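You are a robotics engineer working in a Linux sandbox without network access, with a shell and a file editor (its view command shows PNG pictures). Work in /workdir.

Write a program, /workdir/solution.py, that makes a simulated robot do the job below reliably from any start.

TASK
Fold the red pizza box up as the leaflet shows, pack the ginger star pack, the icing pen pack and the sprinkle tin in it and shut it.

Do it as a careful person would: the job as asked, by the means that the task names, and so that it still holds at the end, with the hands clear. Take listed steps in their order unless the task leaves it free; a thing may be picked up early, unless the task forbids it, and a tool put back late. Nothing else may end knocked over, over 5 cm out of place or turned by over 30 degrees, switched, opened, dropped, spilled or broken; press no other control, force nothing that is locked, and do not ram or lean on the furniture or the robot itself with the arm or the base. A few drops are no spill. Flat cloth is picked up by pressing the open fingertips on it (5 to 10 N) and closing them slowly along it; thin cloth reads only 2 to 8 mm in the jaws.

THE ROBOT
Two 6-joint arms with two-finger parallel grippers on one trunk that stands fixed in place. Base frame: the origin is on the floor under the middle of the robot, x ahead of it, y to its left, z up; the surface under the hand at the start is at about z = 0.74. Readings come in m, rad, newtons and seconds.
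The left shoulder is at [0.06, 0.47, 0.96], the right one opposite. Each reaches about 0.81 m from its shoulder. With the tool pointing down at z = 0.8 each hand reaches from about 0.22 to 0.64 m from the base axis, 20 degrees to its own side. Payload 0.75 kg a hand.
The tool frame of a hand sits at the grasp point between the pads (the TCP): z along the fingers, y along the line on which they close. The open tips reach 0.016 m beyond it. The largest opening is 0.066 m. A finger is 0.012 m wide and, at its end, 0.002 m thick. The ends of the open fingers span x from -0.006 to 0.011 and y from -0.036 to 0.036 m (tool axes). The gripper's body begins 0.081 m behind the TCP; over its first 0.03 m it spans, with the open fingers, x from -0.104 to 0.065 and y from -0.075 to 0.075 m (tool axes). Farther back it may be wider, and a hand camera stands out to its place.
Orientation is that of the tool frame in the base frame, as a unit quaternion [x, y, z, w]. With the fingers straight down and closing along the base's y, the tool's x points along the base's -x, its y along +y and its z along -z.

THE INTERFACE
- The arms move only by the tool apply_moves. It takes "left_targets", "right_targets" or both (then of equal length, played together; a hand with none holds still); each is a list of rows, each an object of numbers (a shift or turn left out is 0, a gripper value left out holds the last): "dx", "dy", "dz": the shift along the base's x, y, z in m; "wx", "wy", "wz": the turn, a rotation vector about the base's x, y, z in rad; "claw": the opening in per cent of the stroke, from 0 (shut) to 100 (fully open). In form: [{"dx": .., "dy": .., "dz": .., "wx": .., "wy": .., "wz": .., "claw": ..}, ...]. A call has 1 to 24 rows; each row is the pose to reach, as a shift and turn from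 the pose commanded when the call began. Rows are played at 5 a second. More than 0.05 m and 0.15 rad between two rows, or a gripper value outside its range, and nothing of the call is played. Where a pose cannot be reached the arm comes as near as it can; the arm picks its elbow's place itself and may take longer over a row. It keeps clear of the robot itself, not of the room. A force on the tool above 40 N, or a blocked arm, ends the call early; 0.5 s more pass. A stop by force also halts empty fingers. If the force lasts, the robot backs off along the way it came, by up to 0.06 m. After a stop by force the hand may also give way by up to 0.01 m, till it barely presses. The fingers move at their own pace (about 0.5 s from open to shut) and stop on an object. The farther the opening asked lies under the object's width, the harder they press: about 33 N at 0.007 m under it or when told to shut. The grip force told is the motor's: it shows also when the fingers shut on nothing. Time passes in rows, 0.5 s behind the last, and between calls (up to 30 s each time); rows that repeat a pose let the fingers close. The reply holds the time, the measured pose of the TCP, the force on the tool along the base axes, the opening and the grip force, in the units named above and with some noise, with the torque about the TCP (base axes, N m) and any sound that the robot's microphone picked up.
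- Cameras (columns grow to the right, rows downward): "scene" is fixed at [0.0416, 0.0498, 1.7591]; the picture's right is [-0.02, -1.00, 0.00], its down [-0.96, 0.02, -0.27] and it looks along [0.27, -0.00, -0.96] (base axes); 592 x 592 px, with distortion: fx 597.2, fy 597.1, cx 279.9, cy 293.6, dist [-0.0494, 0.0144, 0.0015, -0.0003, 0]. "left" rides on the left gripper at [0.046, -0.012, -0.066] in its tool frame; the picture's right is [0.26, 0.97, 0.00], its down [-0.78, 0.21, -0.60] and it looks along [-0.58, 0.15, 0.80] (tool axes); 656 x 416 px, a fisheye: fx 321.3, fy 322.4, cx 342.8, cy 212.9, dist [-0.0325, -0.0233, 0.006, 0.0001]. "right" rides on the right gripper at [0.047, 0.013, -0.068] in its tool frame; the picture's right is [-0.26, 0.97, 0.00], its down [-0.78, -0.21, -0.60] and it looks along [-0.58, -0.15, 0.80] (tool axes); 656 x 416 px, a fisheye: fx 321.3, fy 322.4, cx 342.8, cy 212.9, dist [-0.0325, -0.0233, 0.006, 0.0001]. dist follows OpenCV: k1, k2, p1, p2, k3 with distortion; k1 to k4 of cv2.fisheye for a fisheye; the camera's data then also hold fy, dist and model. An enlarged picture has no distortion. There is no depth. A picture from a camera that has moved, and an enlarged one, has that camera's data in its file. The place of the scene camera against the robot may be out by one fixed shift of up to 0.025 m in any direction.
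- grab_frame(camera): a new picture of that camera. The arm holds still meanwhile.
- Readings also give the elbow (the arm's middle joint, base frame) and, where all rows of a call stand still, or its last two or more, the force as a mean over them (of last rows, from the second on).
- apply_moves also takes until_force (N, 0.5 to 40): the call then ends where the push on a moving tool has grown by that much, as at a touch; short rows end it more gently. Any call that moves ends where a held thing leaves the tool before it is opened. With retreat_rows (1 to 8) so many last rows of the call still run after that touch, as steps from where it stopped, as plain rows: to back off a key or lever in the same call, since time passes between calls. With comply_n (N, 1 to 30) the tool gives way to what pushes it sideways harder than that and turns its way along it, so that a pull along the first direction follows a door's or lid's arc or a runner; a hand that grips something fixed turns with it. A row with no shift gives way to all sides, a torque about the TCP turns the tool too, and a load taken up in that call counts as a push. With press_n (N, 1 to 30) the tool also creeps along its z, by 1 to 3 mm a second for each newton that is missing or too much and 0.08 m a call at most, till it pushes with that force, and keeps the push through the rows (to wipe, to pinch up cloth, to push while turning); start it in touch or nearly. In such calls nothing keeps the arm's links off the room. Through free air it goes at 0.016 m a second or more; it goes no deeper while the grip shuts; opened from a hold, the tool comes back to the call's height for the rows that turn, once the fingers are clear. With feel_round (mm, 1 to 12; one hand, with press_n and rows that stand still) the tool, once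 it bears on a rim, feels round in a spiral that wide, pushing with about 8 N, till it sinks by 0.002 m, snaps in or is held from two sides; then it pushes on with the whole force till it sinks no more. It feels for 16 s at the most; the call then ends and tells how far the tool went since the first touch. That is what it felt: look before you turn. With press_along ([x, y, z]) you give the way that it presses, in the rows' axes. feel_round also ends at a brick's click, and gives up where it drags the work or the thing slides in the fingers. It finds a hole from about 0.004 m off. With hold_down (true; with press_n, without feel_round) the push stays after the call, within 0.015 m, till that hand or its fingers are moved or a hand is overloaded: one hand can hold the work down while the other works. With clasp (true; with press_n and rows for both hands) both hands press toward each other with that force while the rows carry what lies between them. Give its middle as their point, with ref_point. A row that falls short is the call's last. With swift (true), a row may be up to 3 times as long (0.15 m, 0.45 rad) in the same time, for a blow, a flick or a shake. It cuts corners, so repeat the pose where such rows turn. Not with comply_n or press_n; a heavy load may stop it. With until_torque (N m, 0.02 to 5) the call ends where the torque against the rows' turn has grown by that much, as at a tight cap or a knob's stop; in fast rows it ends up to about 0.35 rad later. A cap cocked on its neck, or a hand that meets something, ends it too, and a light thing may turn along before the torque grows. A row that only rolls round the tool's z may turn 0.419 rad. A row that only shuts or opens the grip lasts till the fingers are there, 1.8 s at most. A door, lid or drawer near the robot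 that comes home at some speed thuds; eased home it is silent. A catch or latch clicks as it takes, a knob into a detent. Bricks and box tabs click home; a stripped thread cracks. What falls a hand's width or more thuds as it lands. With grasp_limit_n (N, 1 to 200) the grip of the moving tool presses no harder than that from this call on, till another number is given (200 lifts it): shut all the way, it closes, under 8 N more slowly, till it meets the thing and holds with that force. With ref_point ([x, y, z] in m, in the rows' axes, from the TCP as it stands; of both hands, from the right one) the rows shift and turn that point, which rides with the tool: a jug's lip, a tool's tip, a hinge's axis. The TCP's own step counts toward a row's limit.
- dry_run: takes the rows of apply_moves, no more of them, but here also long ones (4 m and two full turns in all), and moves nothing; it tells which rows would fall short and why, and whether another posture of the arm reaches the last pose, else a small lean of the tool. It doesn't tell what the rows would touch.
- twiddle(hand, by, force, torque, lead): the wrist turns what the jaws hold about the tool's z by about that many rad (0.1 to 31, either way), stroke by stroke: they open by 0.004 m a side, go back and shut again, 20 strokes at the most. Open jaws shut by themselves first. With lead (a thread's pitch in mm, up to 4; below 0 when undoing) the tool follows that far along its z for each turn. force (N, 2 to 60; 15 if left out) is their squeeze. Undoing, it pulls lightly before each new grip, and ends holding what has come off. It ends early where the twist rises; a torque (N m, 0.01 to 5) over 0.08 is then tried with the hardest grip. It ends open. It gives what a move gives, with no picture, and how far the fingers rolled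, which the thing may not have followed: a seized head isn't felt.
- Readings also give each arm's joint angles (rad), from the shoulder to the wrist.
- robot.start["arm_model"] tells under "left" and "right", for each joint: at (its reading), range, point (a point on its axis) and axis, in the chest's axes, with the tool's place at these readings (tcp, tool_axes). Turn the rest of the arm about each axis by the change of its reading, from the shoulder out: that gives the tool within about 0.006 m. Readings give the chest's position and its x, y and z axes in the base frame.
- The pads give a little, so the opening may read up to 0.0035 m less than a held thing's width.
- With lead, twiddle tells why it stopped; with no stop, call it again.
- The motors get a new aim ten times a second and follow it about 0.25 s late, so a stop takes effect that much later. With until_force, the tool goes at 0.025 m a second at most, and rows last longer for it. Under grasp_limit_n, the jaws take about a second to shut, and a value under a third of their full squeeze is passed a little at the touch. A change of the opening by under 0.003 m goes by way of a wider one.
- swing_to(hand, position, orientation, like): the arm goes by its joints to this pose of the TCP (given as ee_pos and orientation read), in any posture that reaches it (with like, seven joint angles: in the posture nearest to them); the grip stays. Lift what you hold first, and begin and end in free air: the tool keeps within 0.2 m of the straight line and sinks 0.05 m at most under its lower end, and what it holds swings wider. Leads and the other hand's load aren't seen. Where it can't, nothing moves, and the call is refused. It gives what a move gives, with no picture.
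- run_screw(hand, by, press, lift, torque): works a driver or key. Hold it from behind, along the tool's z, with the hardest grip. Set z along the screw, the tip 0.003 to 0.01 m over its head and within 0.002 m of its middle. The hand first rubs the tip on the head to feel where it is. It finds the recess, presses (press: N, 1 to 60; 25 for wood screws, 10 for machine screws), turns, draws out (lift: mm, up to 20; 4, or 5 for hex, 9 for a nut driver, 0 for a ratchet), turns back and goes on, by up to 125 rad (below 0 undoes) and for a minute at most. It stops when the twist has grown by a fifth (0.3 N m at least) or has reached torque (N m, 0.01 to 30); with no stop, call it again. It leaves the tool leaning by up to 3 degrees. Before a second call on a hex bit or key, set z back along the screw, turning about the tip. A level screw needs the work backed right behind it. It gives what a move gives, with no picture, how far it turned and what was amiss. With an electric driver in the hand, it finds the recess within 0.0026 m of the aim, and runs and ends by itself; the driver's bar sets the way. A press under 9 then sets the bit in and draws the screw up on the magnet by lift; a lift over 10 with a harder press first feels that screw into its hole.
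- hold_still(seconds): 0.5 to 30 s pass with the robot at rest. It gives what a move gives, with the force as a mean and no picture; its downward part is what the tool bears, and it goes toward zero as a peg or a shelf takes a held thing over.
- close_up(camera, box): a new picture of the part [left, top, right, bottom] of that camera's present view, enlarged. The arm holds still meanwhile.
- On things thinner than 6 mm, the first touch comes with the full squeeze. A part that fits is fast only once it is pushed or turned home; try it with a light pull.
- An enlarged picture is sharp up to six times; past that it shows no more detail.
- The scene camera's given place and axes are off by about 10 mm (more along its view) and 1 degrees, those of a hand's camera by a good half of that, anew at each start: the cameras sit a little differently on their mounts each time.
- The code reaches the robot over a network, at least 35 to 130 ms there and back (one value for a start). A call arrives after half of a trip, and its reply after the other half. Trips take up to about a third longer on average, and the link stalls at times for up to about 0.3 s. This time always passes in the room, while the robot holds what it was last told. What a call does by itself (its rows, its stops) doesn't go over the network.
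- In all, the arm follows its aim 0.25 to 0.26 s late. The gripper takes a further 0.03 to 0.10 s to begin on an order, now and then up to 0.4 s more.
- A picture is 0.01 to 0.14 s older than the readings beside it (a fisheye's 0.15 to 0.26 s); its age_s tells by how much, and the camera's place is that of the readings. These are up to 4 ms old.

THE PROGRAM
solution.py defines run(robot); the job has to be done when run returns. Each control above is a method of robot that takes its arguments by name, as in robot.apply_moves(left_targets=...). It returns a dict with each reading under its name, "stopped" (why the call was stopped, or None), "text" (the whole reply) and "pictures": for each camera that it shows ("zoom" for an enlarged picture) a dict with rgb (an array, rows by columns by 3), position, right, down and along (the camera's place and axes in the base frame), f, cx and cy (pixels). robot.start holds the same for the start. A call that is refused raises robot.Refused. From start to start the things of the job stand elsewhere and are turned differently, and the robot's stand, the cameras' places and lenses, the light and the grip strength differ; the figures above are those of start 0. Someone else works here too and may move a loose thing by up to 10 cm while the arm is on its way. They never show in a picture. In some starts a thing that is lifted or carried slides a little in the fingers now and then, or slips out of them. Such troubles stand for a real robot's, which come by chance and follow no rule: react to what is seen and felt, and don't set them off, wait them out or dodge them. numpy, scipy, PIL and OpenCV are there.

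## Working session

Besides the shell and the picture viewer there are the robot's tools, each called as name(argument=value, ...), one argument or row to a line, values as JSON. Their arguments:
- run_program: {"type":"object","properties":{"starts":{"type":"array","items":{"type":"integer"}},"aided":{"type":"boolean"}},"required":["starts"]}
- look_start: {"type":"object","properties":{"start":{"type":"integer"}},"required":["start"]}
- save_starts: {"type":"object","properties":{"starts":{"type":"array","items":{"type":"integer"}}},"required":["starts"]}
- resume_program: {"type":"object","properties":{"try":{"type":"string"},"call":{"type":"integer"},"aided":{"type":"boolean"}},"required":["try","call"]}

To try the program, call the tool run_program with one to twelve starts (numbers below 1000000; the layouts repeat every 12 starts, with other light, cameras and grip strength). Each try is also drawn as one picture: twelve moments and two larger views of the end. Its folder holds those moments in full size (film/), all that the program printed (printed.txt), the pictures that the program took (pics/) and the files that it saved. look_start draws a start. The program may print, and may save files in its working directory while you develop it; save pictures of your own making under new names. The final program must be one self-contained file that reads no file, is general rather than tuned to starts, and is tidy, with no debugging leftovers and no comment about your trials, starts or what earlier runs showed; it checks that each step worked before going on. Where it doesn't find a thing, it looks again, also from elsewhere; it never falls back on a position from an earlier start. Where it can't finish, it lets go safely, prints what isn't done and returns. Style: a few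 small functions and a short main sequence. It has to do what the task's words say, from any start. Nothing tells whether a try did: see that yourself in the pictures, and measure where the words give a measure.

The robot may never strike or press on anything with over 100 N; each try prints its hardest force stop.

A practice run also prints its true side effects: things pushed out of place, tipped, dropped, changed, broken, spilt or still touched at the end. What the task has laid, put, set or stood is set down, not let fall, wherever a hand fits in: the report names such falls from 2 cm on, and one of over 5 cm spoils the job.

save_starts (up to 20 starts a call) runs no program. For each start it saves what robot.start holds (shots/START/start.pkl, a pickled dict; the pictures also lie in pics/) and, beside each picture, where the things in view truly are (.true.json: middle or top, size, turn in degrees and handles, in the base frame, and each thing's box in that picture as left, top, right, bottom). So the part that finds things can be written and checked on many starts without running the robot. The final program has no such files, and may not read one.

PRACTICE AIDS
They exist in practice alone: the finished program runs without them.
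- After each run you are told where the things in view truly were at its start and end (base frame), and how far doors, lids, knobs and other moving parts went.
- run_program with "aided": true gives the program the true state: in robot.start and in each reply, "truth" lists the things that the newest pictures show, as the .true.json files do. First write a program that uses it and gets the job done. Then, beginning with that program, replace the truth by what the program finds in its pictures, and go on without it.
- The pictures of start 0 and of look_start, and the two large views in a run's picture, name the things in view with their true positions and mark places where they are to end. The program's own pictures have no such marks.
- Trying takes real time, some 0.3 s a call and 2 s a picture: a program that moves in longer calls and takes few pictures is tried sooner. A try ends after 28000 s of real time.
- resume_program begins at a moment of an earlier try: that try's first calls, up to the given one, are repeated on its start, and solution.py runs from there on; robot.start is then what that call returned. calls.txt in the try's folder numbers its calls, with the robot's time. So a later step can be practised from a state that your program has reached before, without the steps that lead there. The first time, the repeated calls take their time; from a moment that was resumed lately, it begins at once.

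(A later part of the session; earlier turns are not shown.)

```bash
cd /workdir; cat parts/e_calibrate.py parts/e_table.py parts/f_fold.py
```

```text
# ---------------------------------------------------------------- finding the blank and calibrating the arms

ERROR_SPREAD = np.r_[[0.02] * 3, [0.04] * 3, [0.006] * 3, [0.012] * 3, [0.006] * 3, [0.008] * 3]
CELL = 0.004
GROUND = np.stack(np.broadcast_arrays(np.arange(0.05, 0.9, CELL)[:, None], np.arange(-0.9, 0.7, CELL), TABLE), -1)


def finger_outline(s):
    """Points, tangents and outward directions of the outline of an open finger's end, in tool axes."""
    lines = [((8.5, 34.5, 16), (13.8, 44.8, -9), (1, 1, 0)), ((8.5, 33, 16), (-1.1, 32.9, 15.7), (0, -1, 1)),
             ((-1.1, 32.9, 15.7), (-13.3, 36, -19.3), (-1, 0, 0))]
    rows = [(a + (b - a) * t, unit(b - a), out) for a, b, out in np.array(lines) * vec(1, s, 1) / 1000
            for t in np.linspace(0.15, 0.9, 10)]
    return np.array(rows).transpose(1, 0, 2)


def mounted(arm, error):
    return arm.mount[0] + error[12:15], rotation(error[15:]) @ arm.mount[1]


def find_fingers(arm, views):
    """Mask the fingers, which stay dark in all views, and return the misfit of their outline as a function."""
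    view, value = views[0], np.max([v.rgb.max(-1) for v in views], 0).astype(np.float32)
    dark = -np.log(cv2.GaussianBlur(value, (0, 0), 0.7) + 40)
    free = (value > 0.5 * np.percentile(value, 70)).astype(np.uint8)
    arm.mask = cv2.erode(free, np.ones((9, 9)), borderValue=0).astype(np.float32)
    shifts, found, normals = np.mgrid[-60:61:2, -60:61:2].reshape(2, -1).T[:, None], [], []
    for s in (1, -1):
        pixels, out, _ = view.normals(*finger_outline(s), mounted(arm, np.zeros(18)))
        steps = sample(dark, pixels - 3 * out + shifts) - sample(dark, pixels + 3 * out + shifts)
        found.append(find_steps(dark, pixels + shifts[np.clip(steps, -0.3, 0.3).mean(1).argmax()], out, 8)[0])
        normals.append(out)
    points = np.vstack([finger_outline(s)[0] for s in (1, -1)])
    return lambda error: ((view.project(points, mounted(arm, error)) - np.vstack(found)) * np.vstack(normals)).sum(1)


def locate_blank(views):
    """Match the flat blank's shape to the red on the table."""
    evidence = np.zeros(GROUND.shape[:2], np.float32)
    for view in views:
        pixels = view.project(GROUND)
        evidence += view.sees(pixels) * np.where(sample(view.redness, pixels) > 0.15, 1, -1)
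    evidence, best = np.pad(np.sign(evidence), 100), (0, None)
    for yaw in np.radians(np.arange(-180, 180, 3)):
        shape = np.zeros((201, 201), np.uint8)
        for panel in PANELS.values():
            corners = (panel.corners @ rotation(EZ * yaw).T)[:, 1::-1] / CELL + 100
            cv2.fillPoly(shape, [np.round(corners).astype(np.int32)], 1)
        pattern = 2.0 * shape - cv2.dilate(shape, np.ones((13, 13)))
        score = cv2.matchTemplate(evidence, pattern.astype(np.float32), cv2.TM_CCORR) / np.abs(pattern).sum()
        if score.max() > best[0]:
            best = score.max(), Box(vec(*GROUND[np.unravel_index(score.argmax(), score.shape)][:2], yaw))
    return best[1] if best[0] > 0.5 else None


def fit_arm(arm, views, box, reaches, box_spread):
    """Find the arm's errors and the flat blank's place that explain all views. Returns the median miss in pixels."""
    fingers, first = find_fingers(arm, views), box.pose.copy()

    def misses(x):
        frames = Box(x[18:]).frames()
        return np.concatenate([e.misses(frames, arm.camera(e.view.q, x[:18])) for e in edges] + [fingers(x[:18])] * 3)

    for reach in reaches:
        edges, noise = [Edges(view, box, reach) for view in views], max(reach / 4, 1)
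        x = fit(misses, np.r_[arm.error, box.pose], np.r_[np.zeros(18), first],
                np.r_[ERROR_SPREAD, box_spread * vec(1, 1, 3)], noise)
        arm.error, box.pose = x[:18], x[18:]
    return np.median(np.abs(misses(x)))


def glance(arm, target, heading, lean, distance):
    """The aim from which the camera sees the target. The heading of its gaze (degrees) and the tool's lean
    (outward, sideways) count from the line between shoulder and target."""
    out = unit((target - arm.shoulder) * vec(1, 1, 0))
    tool = axes(lean[0] * out + lean[1] * np.cross(EZ, out) - EZ, turn(EZ, 90 + heading) @ out)
    return Aim(target + tool @ (TIP - arm.mount[0] - distance * GAZE), tool)


def outlook(arm, box, shift=(0, 0, 0), tall=False):
    """The aim from which an arm watches the whole box; from higher up if its lid may be standing."""
    middle, eye = vec(*box.pose[:2], TABLE + 0.05 * tall), mm(0, 230, 330) if arm.side > 0 else mm(-60, -250, 280)
    eye = middle + eye + mm(*shift) + tall * (mm(-60, -30, 80) if arm.side < 0 else mm(0, 0, 20))
    eye[1] = np.clip(eye[1], -0.47, 0.47)
    return arm.gaze(eye, middle + mm(45 + 5 * arm.side, -50 + 10 * arm.side, 0), -arm.side * EX)


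def survey(arm):
    """Look over the table from high up until the blank is found."""
    views = []
    for y, lean in ((0.12, 0.4), (0.28, 0.1), (0.42, -0.2)):
        arm.travel(Aim(vec(0.3, y * arm.side, 1.06), axes(vec(-0.2, -lean * arm.side, -1), EY)), 0, 0.01)
        views.append(arm.look())
        find_fingers(arm, views)
        box = len(views) > 1 and locate_blank(views)
        if box:
            return box, views
    raise Failed("the flat box was not found")


def calibrate(arm, box, views, box_spread):
    """Look at the flat blank in many postures and fit the arm's errors to it. True if they explain the views."""
    fit_arm(arm, views, box, (40, 25, 12, 6), 4 * box_spread)
    for y, heading, (out, aside), distance in CALIBRATION_LOOKS:
        target = box.at(0, y if arm.side < 0 else 30 - 0.7 * y)
        aims = (glance(arm, target, -heading * arm.side, (out + 0.2 * more, aside * arm.side), distance + 0.03 * more)
                for more in range(6))
        if arm.visit(aims, TABLE + 0.08, 0.01):
            views.append(arm.look())
    if arm.visit([outlook(arm, box)], TABLE + 0.08, 0.01):
        views.append(arm.look())
    return fit_arm(arm, views, box, (25, 12, 6, 3, 3), box_spread) < 0.8


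CALIBRATION_LOOKS = [(-160, 0, (0, 0), 0.32), (-160, 60, (0.2, 0.4), 0.28), (-120, 100, (0, -0.2), 0.3),
                     (-60, 60, (0.4, 0), 0.28), (60, 50, (0.3, 0), 0.3), (60, 0, (0.6, -0.4), 0.3),
                     (0, -50, (0.5, 0.4), 0.3), (-100, -90, (0.2, 0), 0.28), (-160, -40, (0, -0.4), 0.26),
                     (-100, 20, (0, 0), 0.24)]



# ---------------------------------------------------------------- the table

FAN = np.stack([np.cos(np.radians(np.arange(0, 360, 2))), np.sin(np.radians(np.arange(0, 360, 2)))])
SHIFTS = np.mgrid[-15:11, -25:11, -10:1].reshape(3, -1).T * vec(0.01, 0.01, np.radians(5))


def room(points, *others):
    """How far the points' convex outline on the table is from the nearest of the others' outlines."""
    reach = (points[:, :2] @ FAN).max(0)
    return min((((other[:, :2] @ FAN).min(0) - reach).max() for other in others), default=1)


class Table:
    """The table as the views of the flat box show it: its near edge and the leaflet that stands on it."""

    def __init__(self, views, box):
        pixels = [view.project(GROUND) for view in views]
        unseen = [~view.sees(p) | (np.linalg.norm(GROUND - view.camera()[0], axis=-1) > 0.6)
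                  for view, p in zip(views, pixels)]
        light = np.ma.array([sample(view.rgb.max(-1), p) for view, p in zip(views, pixels)], float, mask=unseen)
        red = np.ma.array([sample(view.redness, p) > 0.15 for view, p in zip(views, pixels)], mask=unseen)
        self.inward, self.edge = self.find_edge(np.log(np.ma.median(light, 0).filled(np.nan) + 10), box)
        self.fixtures = self.find_leaflet(red.mean(0).filled(0) > 0.25, box)

    @staticmethod
    def find_edge(light, box):
        """The line before the box at which the dark floor gives way to the bright table."""
        slopes, lines = np.stack(np.gradient(light), -1), []
        near = np.isfinite(slopes).all(-1) & (np.abs(GROUND[..., 1]) < 0.3)
        for inward in FAN.T[FAN[0] > 0.5]:
            bins = box.pose[:2] @ inward + np.arange(-0.4, -0.04, CELL)
            steps = np.histogram(GROUND[near, :2] @ inward, bins, weights=slopes[near] @ inward)[0]
            lines += zip(np.convolve(steps, (1, 2, 1), "same"), cycle([inward]), bins + CELL / 2)
        return max(lines, key=lambda line: line[0])[1:]

    def find_leaflet(self, red, box):
        """The outline round the red drawings, with their white border."""
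        beside = (GROUND[red, :2] @ FAN - (box.corners()[:, :2] @ FAN).max(0)).max(1) > 0.012
        red[red] = beside & (self.depth(GROUND[red]) > 0.2)
        drawings = cv2.erode(red.astype(np.uint8), np.ones((3, 3)), borderValue=0)
        sheet = cv2.dilate(drawings, cv2.getStructuringElement(cv2.MORPH_ELLIPSE, (15, 15))) > 0
        return [cv2.convexHull(GROUND[sheet, :2].astype(np.float32))[:, 0]] if sheet.any() else []

    def depth(self, points):
        """How far in from the near edge the points are."""
        return points[..., :2] @ self.inward - self.edge

    def margins(self, box):
        """How near the box is to the table's edge and to the leaflet, as far as that matters."""
        return np.minimum((self.depth(box.pose), room(box.corners(), *self.fixtures)), (0.079, 0.05))

    def place(self, box, wish, depth, obstacles, turning):
        """The pose nearest to the wish in which the box has room and its middle lies this far in from the edge."""
        shape, best, least = Box(np.zeros(3), box.angles).corners(), wish, np.inf

        def lack(pose, wanted):
            return max(wanted - room(shape @ rotation(EZ * pose[2]).T + pose, *self.fixtures, *obstacles), 0)

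        poses = wish + vec(*self.inward, 0) * max(depth - self.depth(wish), 0) + SHIFTS
        costs = np.linalg.norm(SHIFTS * vec(1, 1, 0.15), axis=1)
        allowed = (self.depth(poses) > depth - 0.003) & (poses[:, 0] > 0.33) & (turning | (SHIFTS[:, 2] == 0))
        for cost, pose in sorted(zip(costs[allowed], poses[allowed]), key=lambda pair: pair[0]):
            if cost >= least:
                break
            cost += 20 * lack(pose, 0.02)
            if cost < least and (cost := cost + 20 * lack((pose + box.pose) / 2, 0)) < least:
                best, least = pose, cost
        return best


# ---------------------------------------------------------------- folding with one hand

PAD_SLOPE, CLAW_STEP, HOLD, LEAN, DRAW = 0.09, 0.0034, 18, 42, 0.015
FLAPS = {"flap": (44.3, (0, 30, -30)), **{("side", s): (53.2, (0, -30, 30, -60, 60)) for s in (1, -1)},
         **{("wing", s): (44, (-236, -260, -212)) for s in (1, -1)}}


class Flap:
    """A flap and the hand that folds it. The inner fingertip holds the card down `back` metres inside the
    crease, the hand leans about that tip, and the outer finger moves the flap."""

    def __init__(self, arms, box, name):
        panel, (length, places) = PANELS[name], FLAPS[name]
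        self.name, self.angle, self.length = name, box.angles.get(name, 0), length / 1000
        self.out, self.width, self.back = box.way(*np.cross(EZ, panel.axis)), self.underside(self.angle).real.max(), 0.007
        options = []
        for along in places:
            self.origin = box.at(*(panel.pivot * 1000 + np.abs(panel.axis) * along + EZ * CARD * 1000))
            for self.finger in (1, -1):
                aims = [self.aim(lean, 0.055) for lean in (-3, 10, 25, LEAN)]
                options += [(arm, aims, self.origin, self.finger) for arm in arms]
        self.arm, _, self.origin, self.finger = choose(options, avoid=box.bent({name: 0}).rims())

    def aim(self, lean, gap, push=0, **more):
        cos, sin = np.cos(np.radians(lean)), np.sin(np.radians(lean))
        tool = axes(sin * self.out - cos * EZ, -self.finger * (cos * self.out + sin * EZ))
        return Aim(self.origin - self.out * self.back, tool, gap, self.finger, -push * (EZ + 0.2 * self.out), **more)

    def underside(self, angle):
        """The flap's lower face at this angle, as complex numbers: outward from the crease, and up."""
        way = np.exp(1j * np.radians(angle))
        return np.linspace(0, self.length, 200) * way - 0.5j * CARD * (1 + way)

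    def gap(self, angle, lean):
        """The opening at which the outer finger touches the flap at this angle."""
        seen = (self.underside(angle) + self.back) * np.exp(-1j * np.radians(lean))
        return (seen.real - PAD_SLOPE * seen.imag)[seen.imag >= min(0, seen.imag.max())].max()

    def press(self, *aims):
        return self.arm.move(*aims, press=HOLD)

    def straddle(self, gap):
        """Come down with the outer finger clear of the flap's edge and press the inner one on the card."""
        above, height = self.aim(-3, gap).shifted(EZ * 0.005), self.underside(self.angle).imag.max() + 0.015
        need = self.back + self.width + 0.006 if height > 0.02 else gap
        clear = above.shifted(self.out * max(need - JAWS, 0), gap=min(max(need, gap + CLAW_STEP * (need > gap)), JAWS))
        self.arm.travel(clear.shifted(EZ * height), TABLE + max(height, 0.075), 0.01)
        landed = self.arm.move(clear, above) and self.arm.settle(above) and \
            self.arm.move(self.aim(-3, gap), self.aim(-3, gap, HOLD)) and self.press(self.aim(-3, gap, HOLD, rows=2))
        self.find_tip()
        return landed

    def find_tip(self):
        self.back = (self.origin - self.arm.now().tip(self.finger)) @ self.out

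    def leave(self, *aims):
        last = replace(aims[-1] if aims else self.arm.aim, push=EZ * 0, rows=1)
        for _ in range(3):
            if self.arm.move(*aims, last, last.shifted(0.03 * (EZ - last.tool[:, 2]))):
                break
            aims, last = (), self.arm.aim.shifted(EZ * 0.005, gap=JAWS, rows=3)

    def pinch(self):
        """Lift a low flap: squeeze it between its edge and the crease and lean the hand."""
        arm, low = self.arm, self.angle < 4
        self.back = 0.008 + 0.0001 * self.angle
        wide = min(self.gap(self.angle, -3) + (0.003 if low else 0.002), JAWS)
        going = self.straddle(wide)
        for squeeze in 0.0025 + wide - self.gap(self.angle, -3) + CLAW_STEP * np.arange(3):
            if going and arm.grip() < (8 if low else 4):
                going = self.press(replace(arm.aim, squeeze=max(squeeze, CLAW_STEP), rows=2))
                NOTE("closed", self)
        if not going:
            return self.leave()
        claw, first = arm.aim.gap - arm.aim.squeeze, arm.gap()
        self.find_tip()
        path = []
        for lean in np.linspace(-1, LEAN, 24):
            shrink = max(self.back, 0) * (np.cos(np.radians(self.angle)) - np.cos(np.radians(self.angle + 1.1 * lean + 3)))
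            held = claw - CLAW_STEP * np.floor(shrink / CLAW_STEP + 0.45)
            path.append(self.aim(lean, first - shrink, HOLD, squeeze=first - shrink - held).shifted(-self.out * DRAW * lean / LEAN))
        going = self.press(*path)
        NOTE("leant", self)
        self.find_tip()
        self.leave(*[self.aim(22, first, 12, squeeze=0.002, rows=4), self.aim(17, wide + 0.002, 3, rows=3)] * going)

    def bend(self, target, lean, dwell):
        """Fold a raised flap over, as far toward the target as one stroke can, and hold it there so many seconds."""
        self.back = min(JAWS + 0.003 - self.width, 0.85 * self.length)
        wide = min(self.back + self.width + 0.012, JAWS)
        if not self.straddle(wide):
            return self.leave()
        limit = lean + 80
        if self.back > 0.016:
            limit = lean + 90 + np.degrees(np.arcsin(self.back * np.cos(np.radians(lean + 5)) / self.length))
        upright = self.aim(-3, min(self.gap(min(target - 40, 72), -3), wide), HOLD, rows=6)
        leaning = self.aim(lean, self.gap(min(target, lean + 72), lean), HOLD, rows=10)
        over = self.aim(lean, self.gap(min(target, limit), lean), HOLD, rows=6)
        going = self.press(upright, leaning, over)
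        NOTE(("over", round(limit)), self)
        if going and dwell and limit > target:
            going = self.press(replace(over, rows=round(5 * dwell)))
            NOTE("dwelt", self)
        back = [replace(over, push=-EZ * 8, rows=2), replace(leaning, push=-EZ * 6, rows=6), self.aim(10, wide, 4, rows=5)]
        self.leave(*back * going)


def raise_flap(arms, box, name):
    """One stroke on a flap. Card springs back by two fifths, so it is folded far beyond upright."""
    flap = Flap(arms, box, name)
    if flap.angle < 30:
        flap.pinch()
    elif name[0] == "wing":
        flap.bend(163, 32 if box.angles.get(("wing", -name[1]), 0) > 60 else 38, 8)
    elif name[0] == "side":
        flap.bend(155, 38, 8)
    else:
        flap.bend(146, 38, 0)
```

```bash
cd /workdir; cat parts/g_pair.py parts/h_place.py
```

```text
# ---------------------------------------------------------------- folding with two hands

ABOVE_WALLS = TABLE + 0.085
FINGER = np.array([mm(x, y, -h) for h in range(0, 60, 3) for x in (-4.8 - 0.35 * h, 4.8 + 0.21 * h)
                   for y in (0.09 * h, 1.5 + 0.41 * h)])


def swept(aims):
    return np.vstack([aim.hull(LATTICE) for aim in aims])


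def hold_down(arm, points, avoid):
    """Press the box down at one of the points that the table bears, keeping clear of the points to avoid."""
    options = ((arm, [Aim(point, tool, 0)]) for point in points if arm.table.depth(point) > 0.015
               for tool in arm.stances(point, (0, 15, 30, 45)))
    aim, = choose(options, avoid=avoid)[1]
    aim = aim.shifted(EZ * 0.0048 * abs(aim.tool[2, 0]))
    arm.travel(aim.shifted(EZ * 0.008), ABOVE_WALLS, 0.002)
    pressed = replace(aim, push=-EZ * 15)
    arm.move(aim, pressed) and arm.move(replace(pressed, rows=3), press=15, hold_down=True)


def let_go(arm):
    arm.move(arm.aim.shifted(EZ * 0.01, push=EZ * 0, rows=2), arm.aim.shifted(EZ * 0.05, push=EZ * 0, rows=1))


def touch(box, name, angle, place, tool, finger=0, gap=0.0, force=0, **more):
    """One fingertip, or both shut, against the outside of a side or an ear that is folded to this angle."""
    spin, shift = box.bent({name: angle}).frames()[name]
    flesh = np.vstack([FINGER * vec(1, f, 1) for f in (1, -1) if f != -finger]) @ tool.T @ spin
    depth = flesh[np.abs(place[0] + flesh[:, 0]) < 0.134, 2].max() + CARD / 2
    return Aim(shift + spin @ (place - EZ * depth), tool, gap, finger, force * spin[:, 2], **more)


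def side_strokes(arm, box, name, target):
    """The ways to push a raised side over and down: the arm, the aims there and the aims back."""
    s, rest = name[1], box.angles[name]
    angles = np.linspace(rest - 14, target, 8)
    for y in (25, 0, -45):
        for tool in arm.stances(box.at(81 * s, y), (0, 15)):
            aims = [touch(box, name, angle, mm(126 * s, y, 0), tool, force=force, rows=3)
                    for angle, force in zip(angles, np.interp(angles, (rest, 130, 160), (0, 6, 11)))]
            yield arm, aims, [replace(aim, push=aim.push / 2, rows=2) for aim, angle in zip(aims, angles) if angle > 92][::-1]


def ear_strokes(arm, box, name, target, leans):
    """The ways to turn an ear in. The outer finger pushes it low down, so that the side stays up; then the
    inner finger takes over and squeezes it toward the side. A back ear is held there, so that it stays
    out of the back wall's way."""
    _, s, e = name
    angles = np.linspace(box.angles[name] - 14 if box.angles[name] > 30 else -58, 115, 12)
    box = box.bent({("side", s): max(box.angles["side", s], 84)})
    for lean in leans:
        for outer in (1, -1):
            tool = axes(box.way(0, -e * np.tan(np.radians(lean)), -1), box.way(outer * s, 0))
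            aims = [touch(box, name, angle, mm(x * s, 125 * e, 0), tool, outer, gap, rows=2)
                    for angle, x, gap in zip(angles, np.linspace(95, 101, 12), np.interp(angles, (-58, 20), (JAWS, 0.036)))]
            aims.append(replace(aims[-1], gap=0, rows=4))
            aims.append(touch(box, name, 85, mm(101 * s, 125 * e, 0), tool, outer, rows=3))
            for angle in np.linspace(85, target, 9):
                aim = touch(box, name, angle, mm(101 * s, 125 * e, 0), tool, -outer, rows=2)
                spare = np.interp(angle, (105, 130), (0.018, 0))
                aims.append(replace(aim, gap=min(0.083 + spare - (aim.point - box.at(0, 0)) @ box.way(s, 0), JAWS)))
            aims[14].rows = 6
            aims += [replace(aims[-1], rows=6)] * (e < 0)
            yield arm, aims, aims[22:14:-1] + [aims[14].shifted(box.way(0, 0.008 * e))]


def stroke(box, *strokes):
    """Make the most comfortable of the strokes while the other hand holds the box."""
    arm, there, back = choose(*strokes)
    holds = [(0, -60), (0, -110), (0, -200)]
    if arm.side < 0:
        holds = [(0, 60), (0, 115), (0, 170), (45, 125), (70, 125), (20, 35), (-10, 10)]
    hold_down(arm.other, [box.at(x, y, 3) for x, y in holds], np.vstack([box.rims(), swept(there[::2])]))
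    if arm.travel(there[0], ABOVE_WALLS, 0.002):
        if arm.move(*there[1:], there[-1]) and there[-1].push.any() and arm.insist(there[-1], 26):
            arm.move(replace(arm.aim, rows=48))
        NOTE("swept")
        arm.move(*back)
    let_go(arm)
    let_go(arm.other)


def press_side(arms, box, name):
    stroke(box, side_strokes(arms[0], box, name, 150))


def turn_ear(arms, box, name):
    stroke(box, *(ear_strokes(arms[name[2] > 0], box, name, 164, leans) for leans in ((15, 25, 35), (45,))))


class Chain:
    """A row of panels that one hand moves while the other holds the floor. Points in the row's middle plane
    are complex numbers: outward from its first crease, and up. For more reach, the fingers slant across the row."""

    def __init__(self, box, names, finger, slant=0):
        panel = PANELS[names[0]]
        self.box, self.names, self.finger, self.slant = box, names, finger, box.way(slant, 0)
        self.lengths = vec(*(np.ptp(PANELS[name].corners[:, 1]) for name in names))
        self.origin = box.at(0, panel.pivot[1] * 1000, CARD * 500)
        self.out, self.angles = box.way(*np.cross(EZ, panel.axis)), vec(*(box.angles.get(name, 0) for name in names))

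    def face(self, angles, short=0.0):
        """The point on the outside of the last panel, this far short of its end."""
        ways = np.exp(1j * np.radians(np.cumsum(angles)))
        return ways @ self.lengths[:len(ways)] - ways[-1] * (short + 0.5j * CARD)

    def aim(self, point, lean, gap=JAWS, outer=False, **more):
        """The inner or the outer fingertip at this point, with the fingers pointing inward by the lean."""
        cos, sin = np.cos(np.radians(lean)), np.sin(np.radians(lean))
        tool = axes(self.slant - sin * self.out - cos * EZ, self.finger * (sin * EZ - cos * self.out))
        return Aim(self.origin + self.out * point.real + EZ * point.imag, tool, gap,
                   -self.finger if outer else self.finger, **more)

    def scoop(self, angles, under):
        """The outer finger this far under the end of the row."""
        tip = self.face(angles) - under * np.exp(1j * np.radians(max(sum(angles), 40)))
        return complex(tip.real, max(tip.imag, 0.005))

    def raising(self, upright, folded, slack=0.0):
        """The aims that scoop the row up to the first set of angles and push it on to the second.
        Its end may lie off its place by the slack; the finger gives that up on the way, or a flap would wedge in the jaws."""
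        angles = np.vstack([np.linspace(self.angles, upright, 22), np.linspace(upright, folded, 9)])
        tips = [self.scoop(a, 0.018 + np.interp(sum(a - self.angles), (20, 45), (slack, 0))) for a in angles]
        low = 1j * max(tips[0].imag - slack, 0.005)
        return [self.aim(self.face(self.angles).real + 0.009 + slack + low, 30, outer=True),
                self.aim(tips[0].real + low, 45, outer=True, rows=5)] + [self.aim(tip, 45, outer=True) for tip in tips]

    def span(self, inner, outer, **more):
        """The inner and the outer fingertip at these points."""
        return self.aim(inner, -np.degrees(np.angle(outer - inner)), abs(outer - inner), **more)

    def hand_over(self, tip):
        """The inner fingertip takes the outer one's place, and that goes over the corner and behind the first panel."""
        behind = complex(0.002, 0.043)
        gap, lean = min(abs(behind - tip) + 0.012, JAWS), -np.degrees(np.angle(behind - tip))
        return [self.aim(tip, 45, 0, outer=True, rows=6), self.aim(tip, lean - 32, 0, rows=5),
                self.aim(tip, lean - 32, gap, rows=8), self.aim(tip, lean, gap, rows=6), self.span(tip, behind, rows=3)]

    def space(self, *poses):
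        return np.vstack([self.box.bent(dict(zip(self.names, angles))).rims() for angles in poses])


def choose_chain(arm, box, names, path, avoid=NOWHERE):
    """The chain in whose grasp the arm follows the path most comfortably, and the aims of that path."""
    def options(slant):
        for finger in (1, -1):
            chain = Chain(box, names, finger, slant)
            aims = path(chain)
            yield arm, aims[::1 + len(aims) // 25], chain, aims

    return choose(*map(options, (0, 0.25, 0.5)), avoid=avoid)[2:]


FRONT, LID = ("front", "top", "inner"), ("back", "lid")
# Stages of the roll: the top's and the inner wall's angle, the fingertip's mm from the wall's end, its force.
CREASE = [(50, 9, 20, 6), (51, 9, 28, 8), (55, 9, 35, 11), (66, 11, 35, 14), (78, 12, 35, 17), *[(94, 13, 35, 19)] * 7,
          (70, 5, 35, 8), (45, 5, 35, 0), (45, 5, 20, 0)]
ROLL = [(55, 8, 20, 7), (70, 11, 20, 8), (82, 13, 20, 8), (92, 14, 20, 8), (92, 24, 19, 7), (92, 36, 19, 6),
        (90, 48, 18, 6), (90, 62, 17, 4), (90, 76, 17, 3), (90, 90, 17, 1)]


def rolling(chain, stages):
    """The aims that fold the top and the inner wall down, with the outer finger behind the front wall."""
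    aims = []
    for top, inner, short, force in stages:
        tip, push = chain.face([91, top, inner], short / 1000), -EZ * force - chain.out * (2 if force else 7)
        aims.append(chain.span(tip, complex(0.001, min(0.043, tip.imag)), squeeze=0.002, rows=3, push=push))
    return aims


def front_path(chain):
    """The aims that raise the front wall, get the outer finger behind it and roll the inner wall over the ears.
    The narrow top is creased first, by a push close to it."""
    if chain.angles[1:].sum() > 70:
        angles = np.linspace(chain.angles[0] - 18, 91, 6)
        return [chain.aim(chain.face([angle], 0.01), 45, outer=True, rows=3) for angle in angles] + rolling(chain, ROLL)
    hooked = np.maximum([91, 48, 10], chain.angles)
    aims = chain.raising(np.maximum([91, 7, 6], chain.angles), hooked) + chain.hand_over(chain.face(hooked, 0.02))
    return aims[:-14] + [replace(aim, push=-chain.out * 3 - EZ * 4) for aim in aims[-14:]] + rolling(chain, CREASE + ROLL)


def squeeze_home(arm, chain, aim):
    """Squeeze the two walls together, rocking the hand till the tabs have got past the floor.
    Then slide the fingers down, which draws the tabs into their slots."""
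    def rocking(squeeze, push):
        aims = [Aim(aim.tip(), turn(np.cross(EZ, chain.out), lean) @ aim.tool, aim.gap, 0, -EZ * push, squeeze, 4)
                for lean in (0, 12, -12, 0)]
        return [rocked for rocked in aims if arm.comfort(rocked) > -0.5]

    going = arm.move(replace(aim, squeeze=0.009, rows=4))
    NOTE("squeezed")
    for _ in range(3):
        if going and 0.0135 < arm.gap() < 0.026:
            going = arm.move(*rocking(0.009, 0))
            NOTE("rocked")
    for push in 14, 24:
        if going and arm.gap() < 0.0135 and not arm.clicks:
            going = arm.move(*rocking(0.005, push))
            NOTE("slid")


def roll_front(arms, box):
    """Roll the front wall over the ears. If it lies flat, the box is tilted so that a finger gets under it."""
    flat = Chain(box, FRONT, 1).face([box.angles.get(name, 0) for name in FRONT]).imag < 0.008
    arm, (chain, aims) = arms[1], choose_chain(arms[1], box.bent(dict(zip(FRONT, (6, 3, 3))) if flat else {}), FRONT, front_path)
    going = arm.travel(aims[0], ABOVE_WALLS + 0.04 * (not flat))
    if flat:
        carry_box([arm.other], box, box.pose, lambda: arm.move(aims[1]))
    avoid = np.vstack([swept(aims[-43::3]), chain.space((90, 0, 0), (90, 45, 0), (90, 90, 0))])
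    hold_down(arm.other, [box.at(0, y, 3) for y in (-20, -45)], avoid)
    if going and arm.move(*aims[1:]):
        NOTE("front")
        squeeze_home(arm, chain, aims[-1])
    arm.move(Aim(arm.now().point, arm.aim.tool, min(max(arm.gap() + 0.006, 0.02), JAWS), push=arm.aim.push / 2, rows=3))
    NOTE("opened")
    let_go(arm)
    let_go(arm.other)


def seat_tabs(arms, box):
    """Press on the rolled wall's top, so that its tabs go into the slots."""
    tools = [axes(box.way(0, -lean, -1), box.way(s, 0)) for lean in (0, 0.3) for s in (1, -1)]
    points = [point for point in (box.at(x, 82, 56) for x in (0, 20, 40)) if arms[1].table.depth(point) > 0]
    arm, (aim,) = choose((arms[1], [Aim(point, tool, 0.05)]) for point in points for tool in tools)
    if arm.travel(aim.shifted(EZ * 0.012), ABOVE_WALLS, 0.002):
        arm.move(aim, replace(aim, push=-EZ * 22, rows=5), replace(aim, push=-EZ * 22, rows=30))
        NOTE("pressed")
    let_go(arm)


def lid_lift(box, finger, lean):
    """The aims that raise the flat lid by its flap."""
    states = np.linspace((box.angles.get("back", 0), box.angles["flap"]), (56, box.angles["flap"] - 14), 16)
    frames = [box.bent({"back": back, "flap": flap}).frames()["flap"] for back, flap in states]
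    return [Aim(shift + spin @ mm(0, -327, 0), axes(spin @ vec(lean, 1, 0), finger * spin[:, 2]), CARD, squeeze=0.003)
            for spin, shift in frames]


def lid_push(chain):
    """The aims that raise the lid by its end and then slide down its outside, till the upper finger holds it
    ajar and the lower one backs the back wall. The wings pass only over an upright wall, so a lid whose
    crease has been bent before is left alone till the wall is up."""
    upright, gap, behind = [92, 14], 0.051, complex(0.002, 0.043)
    aims = [chain.aim(chain.face(upright, 0.1) + 0.07, 83, gap, True)]
    if chain.angles.sum() < 95:
        aims = chain.raising([92, 0], upright, 0.012) + [chain.aim(chain.face(upright, 0.03), 85, outer=True)]
    aims.append(chain.aim(chain.face(upright, 0.1), 83, gap, True, rows=8))
    if chain.angles.sum() < 50:
        aims += [chain.aim(chain.face(upright, 0.05), 46, gap, rows=6),
                 chain.aim(chain.face([91, 25], 0.117), 46, gap, push=-EZ * 4 - chain.out * 3, rows=10)]
    else:
        aims += [chain.aim(behind + 0.02 - 0.005j, 68, gap, True, rows=12),
                 chain.aim(behind - 0.002j, 66, gap, True, push=-chain.out * 4, rows=8)]
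    return aims + [chain.span(chain.face([91, 50], 0.121), behind, push=-EZ * 6 - chain.out * 4, rows=10)]


def lid_tuck(chain):
    """The aims that come down astride the lid's front corner, steer the flap in and press the lid shut."""
    aims = [chain.aim(chain.face([90, lid], 0.02), -4, 0.044, True, rows=5) for lid in (28, 42, 56)]
    chain = Chain(chain.box, chain.names, chain.finger)
    aims.append(chain.aim(chain.face([90, 57, 100], 0.015), -24, 0.036, push=chain.out * 2, rows=5))
    aims += [chain.aim(chain.face([90, lid, flap], 0.015), -45, 0.031, push=chain.out * force, rows=3)
             for lid, flap, force in ((60, 108, 2), (66, 110, 3), (72, 110, 3), (78, 104, 2))]
    return aims + [chain.aim(chain.face([90, 79], 0.018), 0, 0.026, True, rows=9),
                   chain.aim(chain.face([90, 90], 0.018), 0, 0.026, True, push=-EZ * 8, rows=6)]


def steer_in(arm, aims):
    """Steer the flap into the box. If it lands on the front wall, go back and take it lower down."""
    for lower in 0, 0.004:
        way = aims[:3] + [aim.shifted(-EZ * lower) for aim in aims[3:-1]] + aims[-1:]
        if arm.move(*way[1:], way[-1]) and arm.now().point[2] < way[-1].tip()[2] + 0.0095:
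            NOTE("tucked")
            return True
        NOTE("blocked")
        arm.move(*(replace(aim, push=EZ * 0, rows=2) for aim in way[-2::-1]))
    return False


def hold_front(arms, box):
    """Hold the box by its front wall, clear of the lid's way. Returns the lid's chain and its aims."""
    chain, aims = choose_chain(arms[0], box, LID, lid_push)
    avoid = np.vstack([swept(aims[-3:]), chain.space((90, 30), (90, 45), (90, 55))])
    hold_down(arms[1], [box.at(x, 83, 56) for x in (0, 20, 40, 60)], avoid)
    return chain, aims


def lift_lid(arms, box):
    """Bend the lid up by its flap, so that it stays clear of the table."""
    hold_front(arms, box)
    arm, aims = choose((arms[0], lid_lift(box, finger, lean)) for lean in (0, 0.25, 0.5) for finger in (1, -1))
    if arm.travel(replace(aims[0], gap=0.03, squeeze=0), ABOVE_WALLS) and arm.move(replace(aims[0], rows=4), *aims):
        NOTE("lifted")
        arm.move(replace(aims[-1], rows=24), *aims[:6:-1])
    arm.move(replace(arm.aim, gap=0.03, squeeze=0, rows=3))
    let_go(arm)
    let_go(arm.other)


def close_lid(arms, box):
    """One hand brings the lid over, the other tucks its flap in and holds it shut while its creases settle."""
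    (arm, holder), (chain, aims) = arms, hold_front(arms, box)
    going = arm.travel(aims[0], TABLE + 0.07 + chain.face(chain.angles).imag, 0.003) and arm.move(*aims[1:])
    NOTE("ajar")
    holder.move(holder.aim.shifted(EZ * 0.004, push=EZ * 0, rows=2), holder.aim.shifted(box.way(0, 0.07, 0.03), push=EZ * 0))
    aims = choose_chain(holder, box, LID + ("flap",), lid_tuck, swept([arm.aim]))[1]
    going = going and holder.travel(aims[0], TABLE + 0.21, 0.002) and steer_in(holder, aims[:-2]) and holder.move(*aims[-2:])
    NOTE("shut")
    arm.move(*(arm.aim.shifted(box.way(0, -back, up), push=EZ * 0) for back, up in ((0.02, 0.02), (0.08, 0.1))))
    holder.move(replace(holder.aim, rows=100 if going else 1))
    holder.move(holder.aim.shifted(EZ * 0.02, push=EZ * 0, rows=8))
    let_go(holder)


# ---------------------------------------------------------------- moving the box

def drag(arms, points, way, avoid):
    """Press the fingertips down at one of the points and slide what is under them."""
    arm, (start, end) = choose(((arm, [Aim(point, tool, 0), Aim(point + way, tool, 0)]) for point in points
                                for arm in arms for tool in arm.stances(point, (0, 15, 30, 45, 55, 65))), avoid=avoid)
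    if arm.travel(start.shifted(EZ * 0.008), ABOVE_WALLS, 0.004) and arm.move(start, replace(start, push=-EZ * 15)):
        arm.move(replace(end, push=unit(way) * 6 - EZ * 15, rows=int(np.linalg.norm(way) / 0.012) + 3), press=15)
    let_go(arm)


def drag_box(arms, box, goal):
    drag(arms, [box.at(0, y, 3) for y in (-40, 0, 40, -200, 160)], 1.08 * vec(*(goal - box.pose)[:2], 0), box.rims())


def carry_box(arms, box, goal, meanwhile=None):
    """Take the box by a raised side and slide it to the goal (x, y, yaw); tilt it there if something
    is to be done meanwhile."""
    def grips(s, y, lean, finger, steps):
        return [Aim(moved.at(81.5 * s, y, 34), axes(moved.way(0, lean, -1), moved.way(finger, 0)), CARD, squeeze=0.003)
                for moved in map(Box, np.linspace(box.pose, goal, steps))]

    ways = [(s, y, lean, finger) for lean in (0, 0.3, -0.3) for y in (0, -40, 40) for s in (1, -1) for finger in (1, -1)
            if box.angles.get(("side", s), 0) > 70]
    rims = box.rims()
    arm, _, way = choose(((arm, grips(*way, 3), way) for way in ways for arm in arms), avoid=rims[rims[:, 2] > TABLE + 0.08])
    aims = grips(*way, int(np.abs((goal - box.pose) / vec(0.012, 0.012, 0.04)).max()) + 3)
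    height = max(ABOVE_WALLS, rims[:, 2].max() + 0.02)
    arm.make_room(aims[-1])
    if arm.travel(replace(aims[0], gap=0.06, squeeze=0), height, 0.002) and arm.move(replace(aims[0], rows=5), *aims):
        if meanwhile:
            arm.move(aims[-1].shifted(EZ * 0.036, rows=5))
            meanwhile()
            arm.move(replace(aims[-1], rows=5))
    arm.move(replace(arm.aim, gap=0.05, squeeze=0, rows=4))
    let_go(arm)
```

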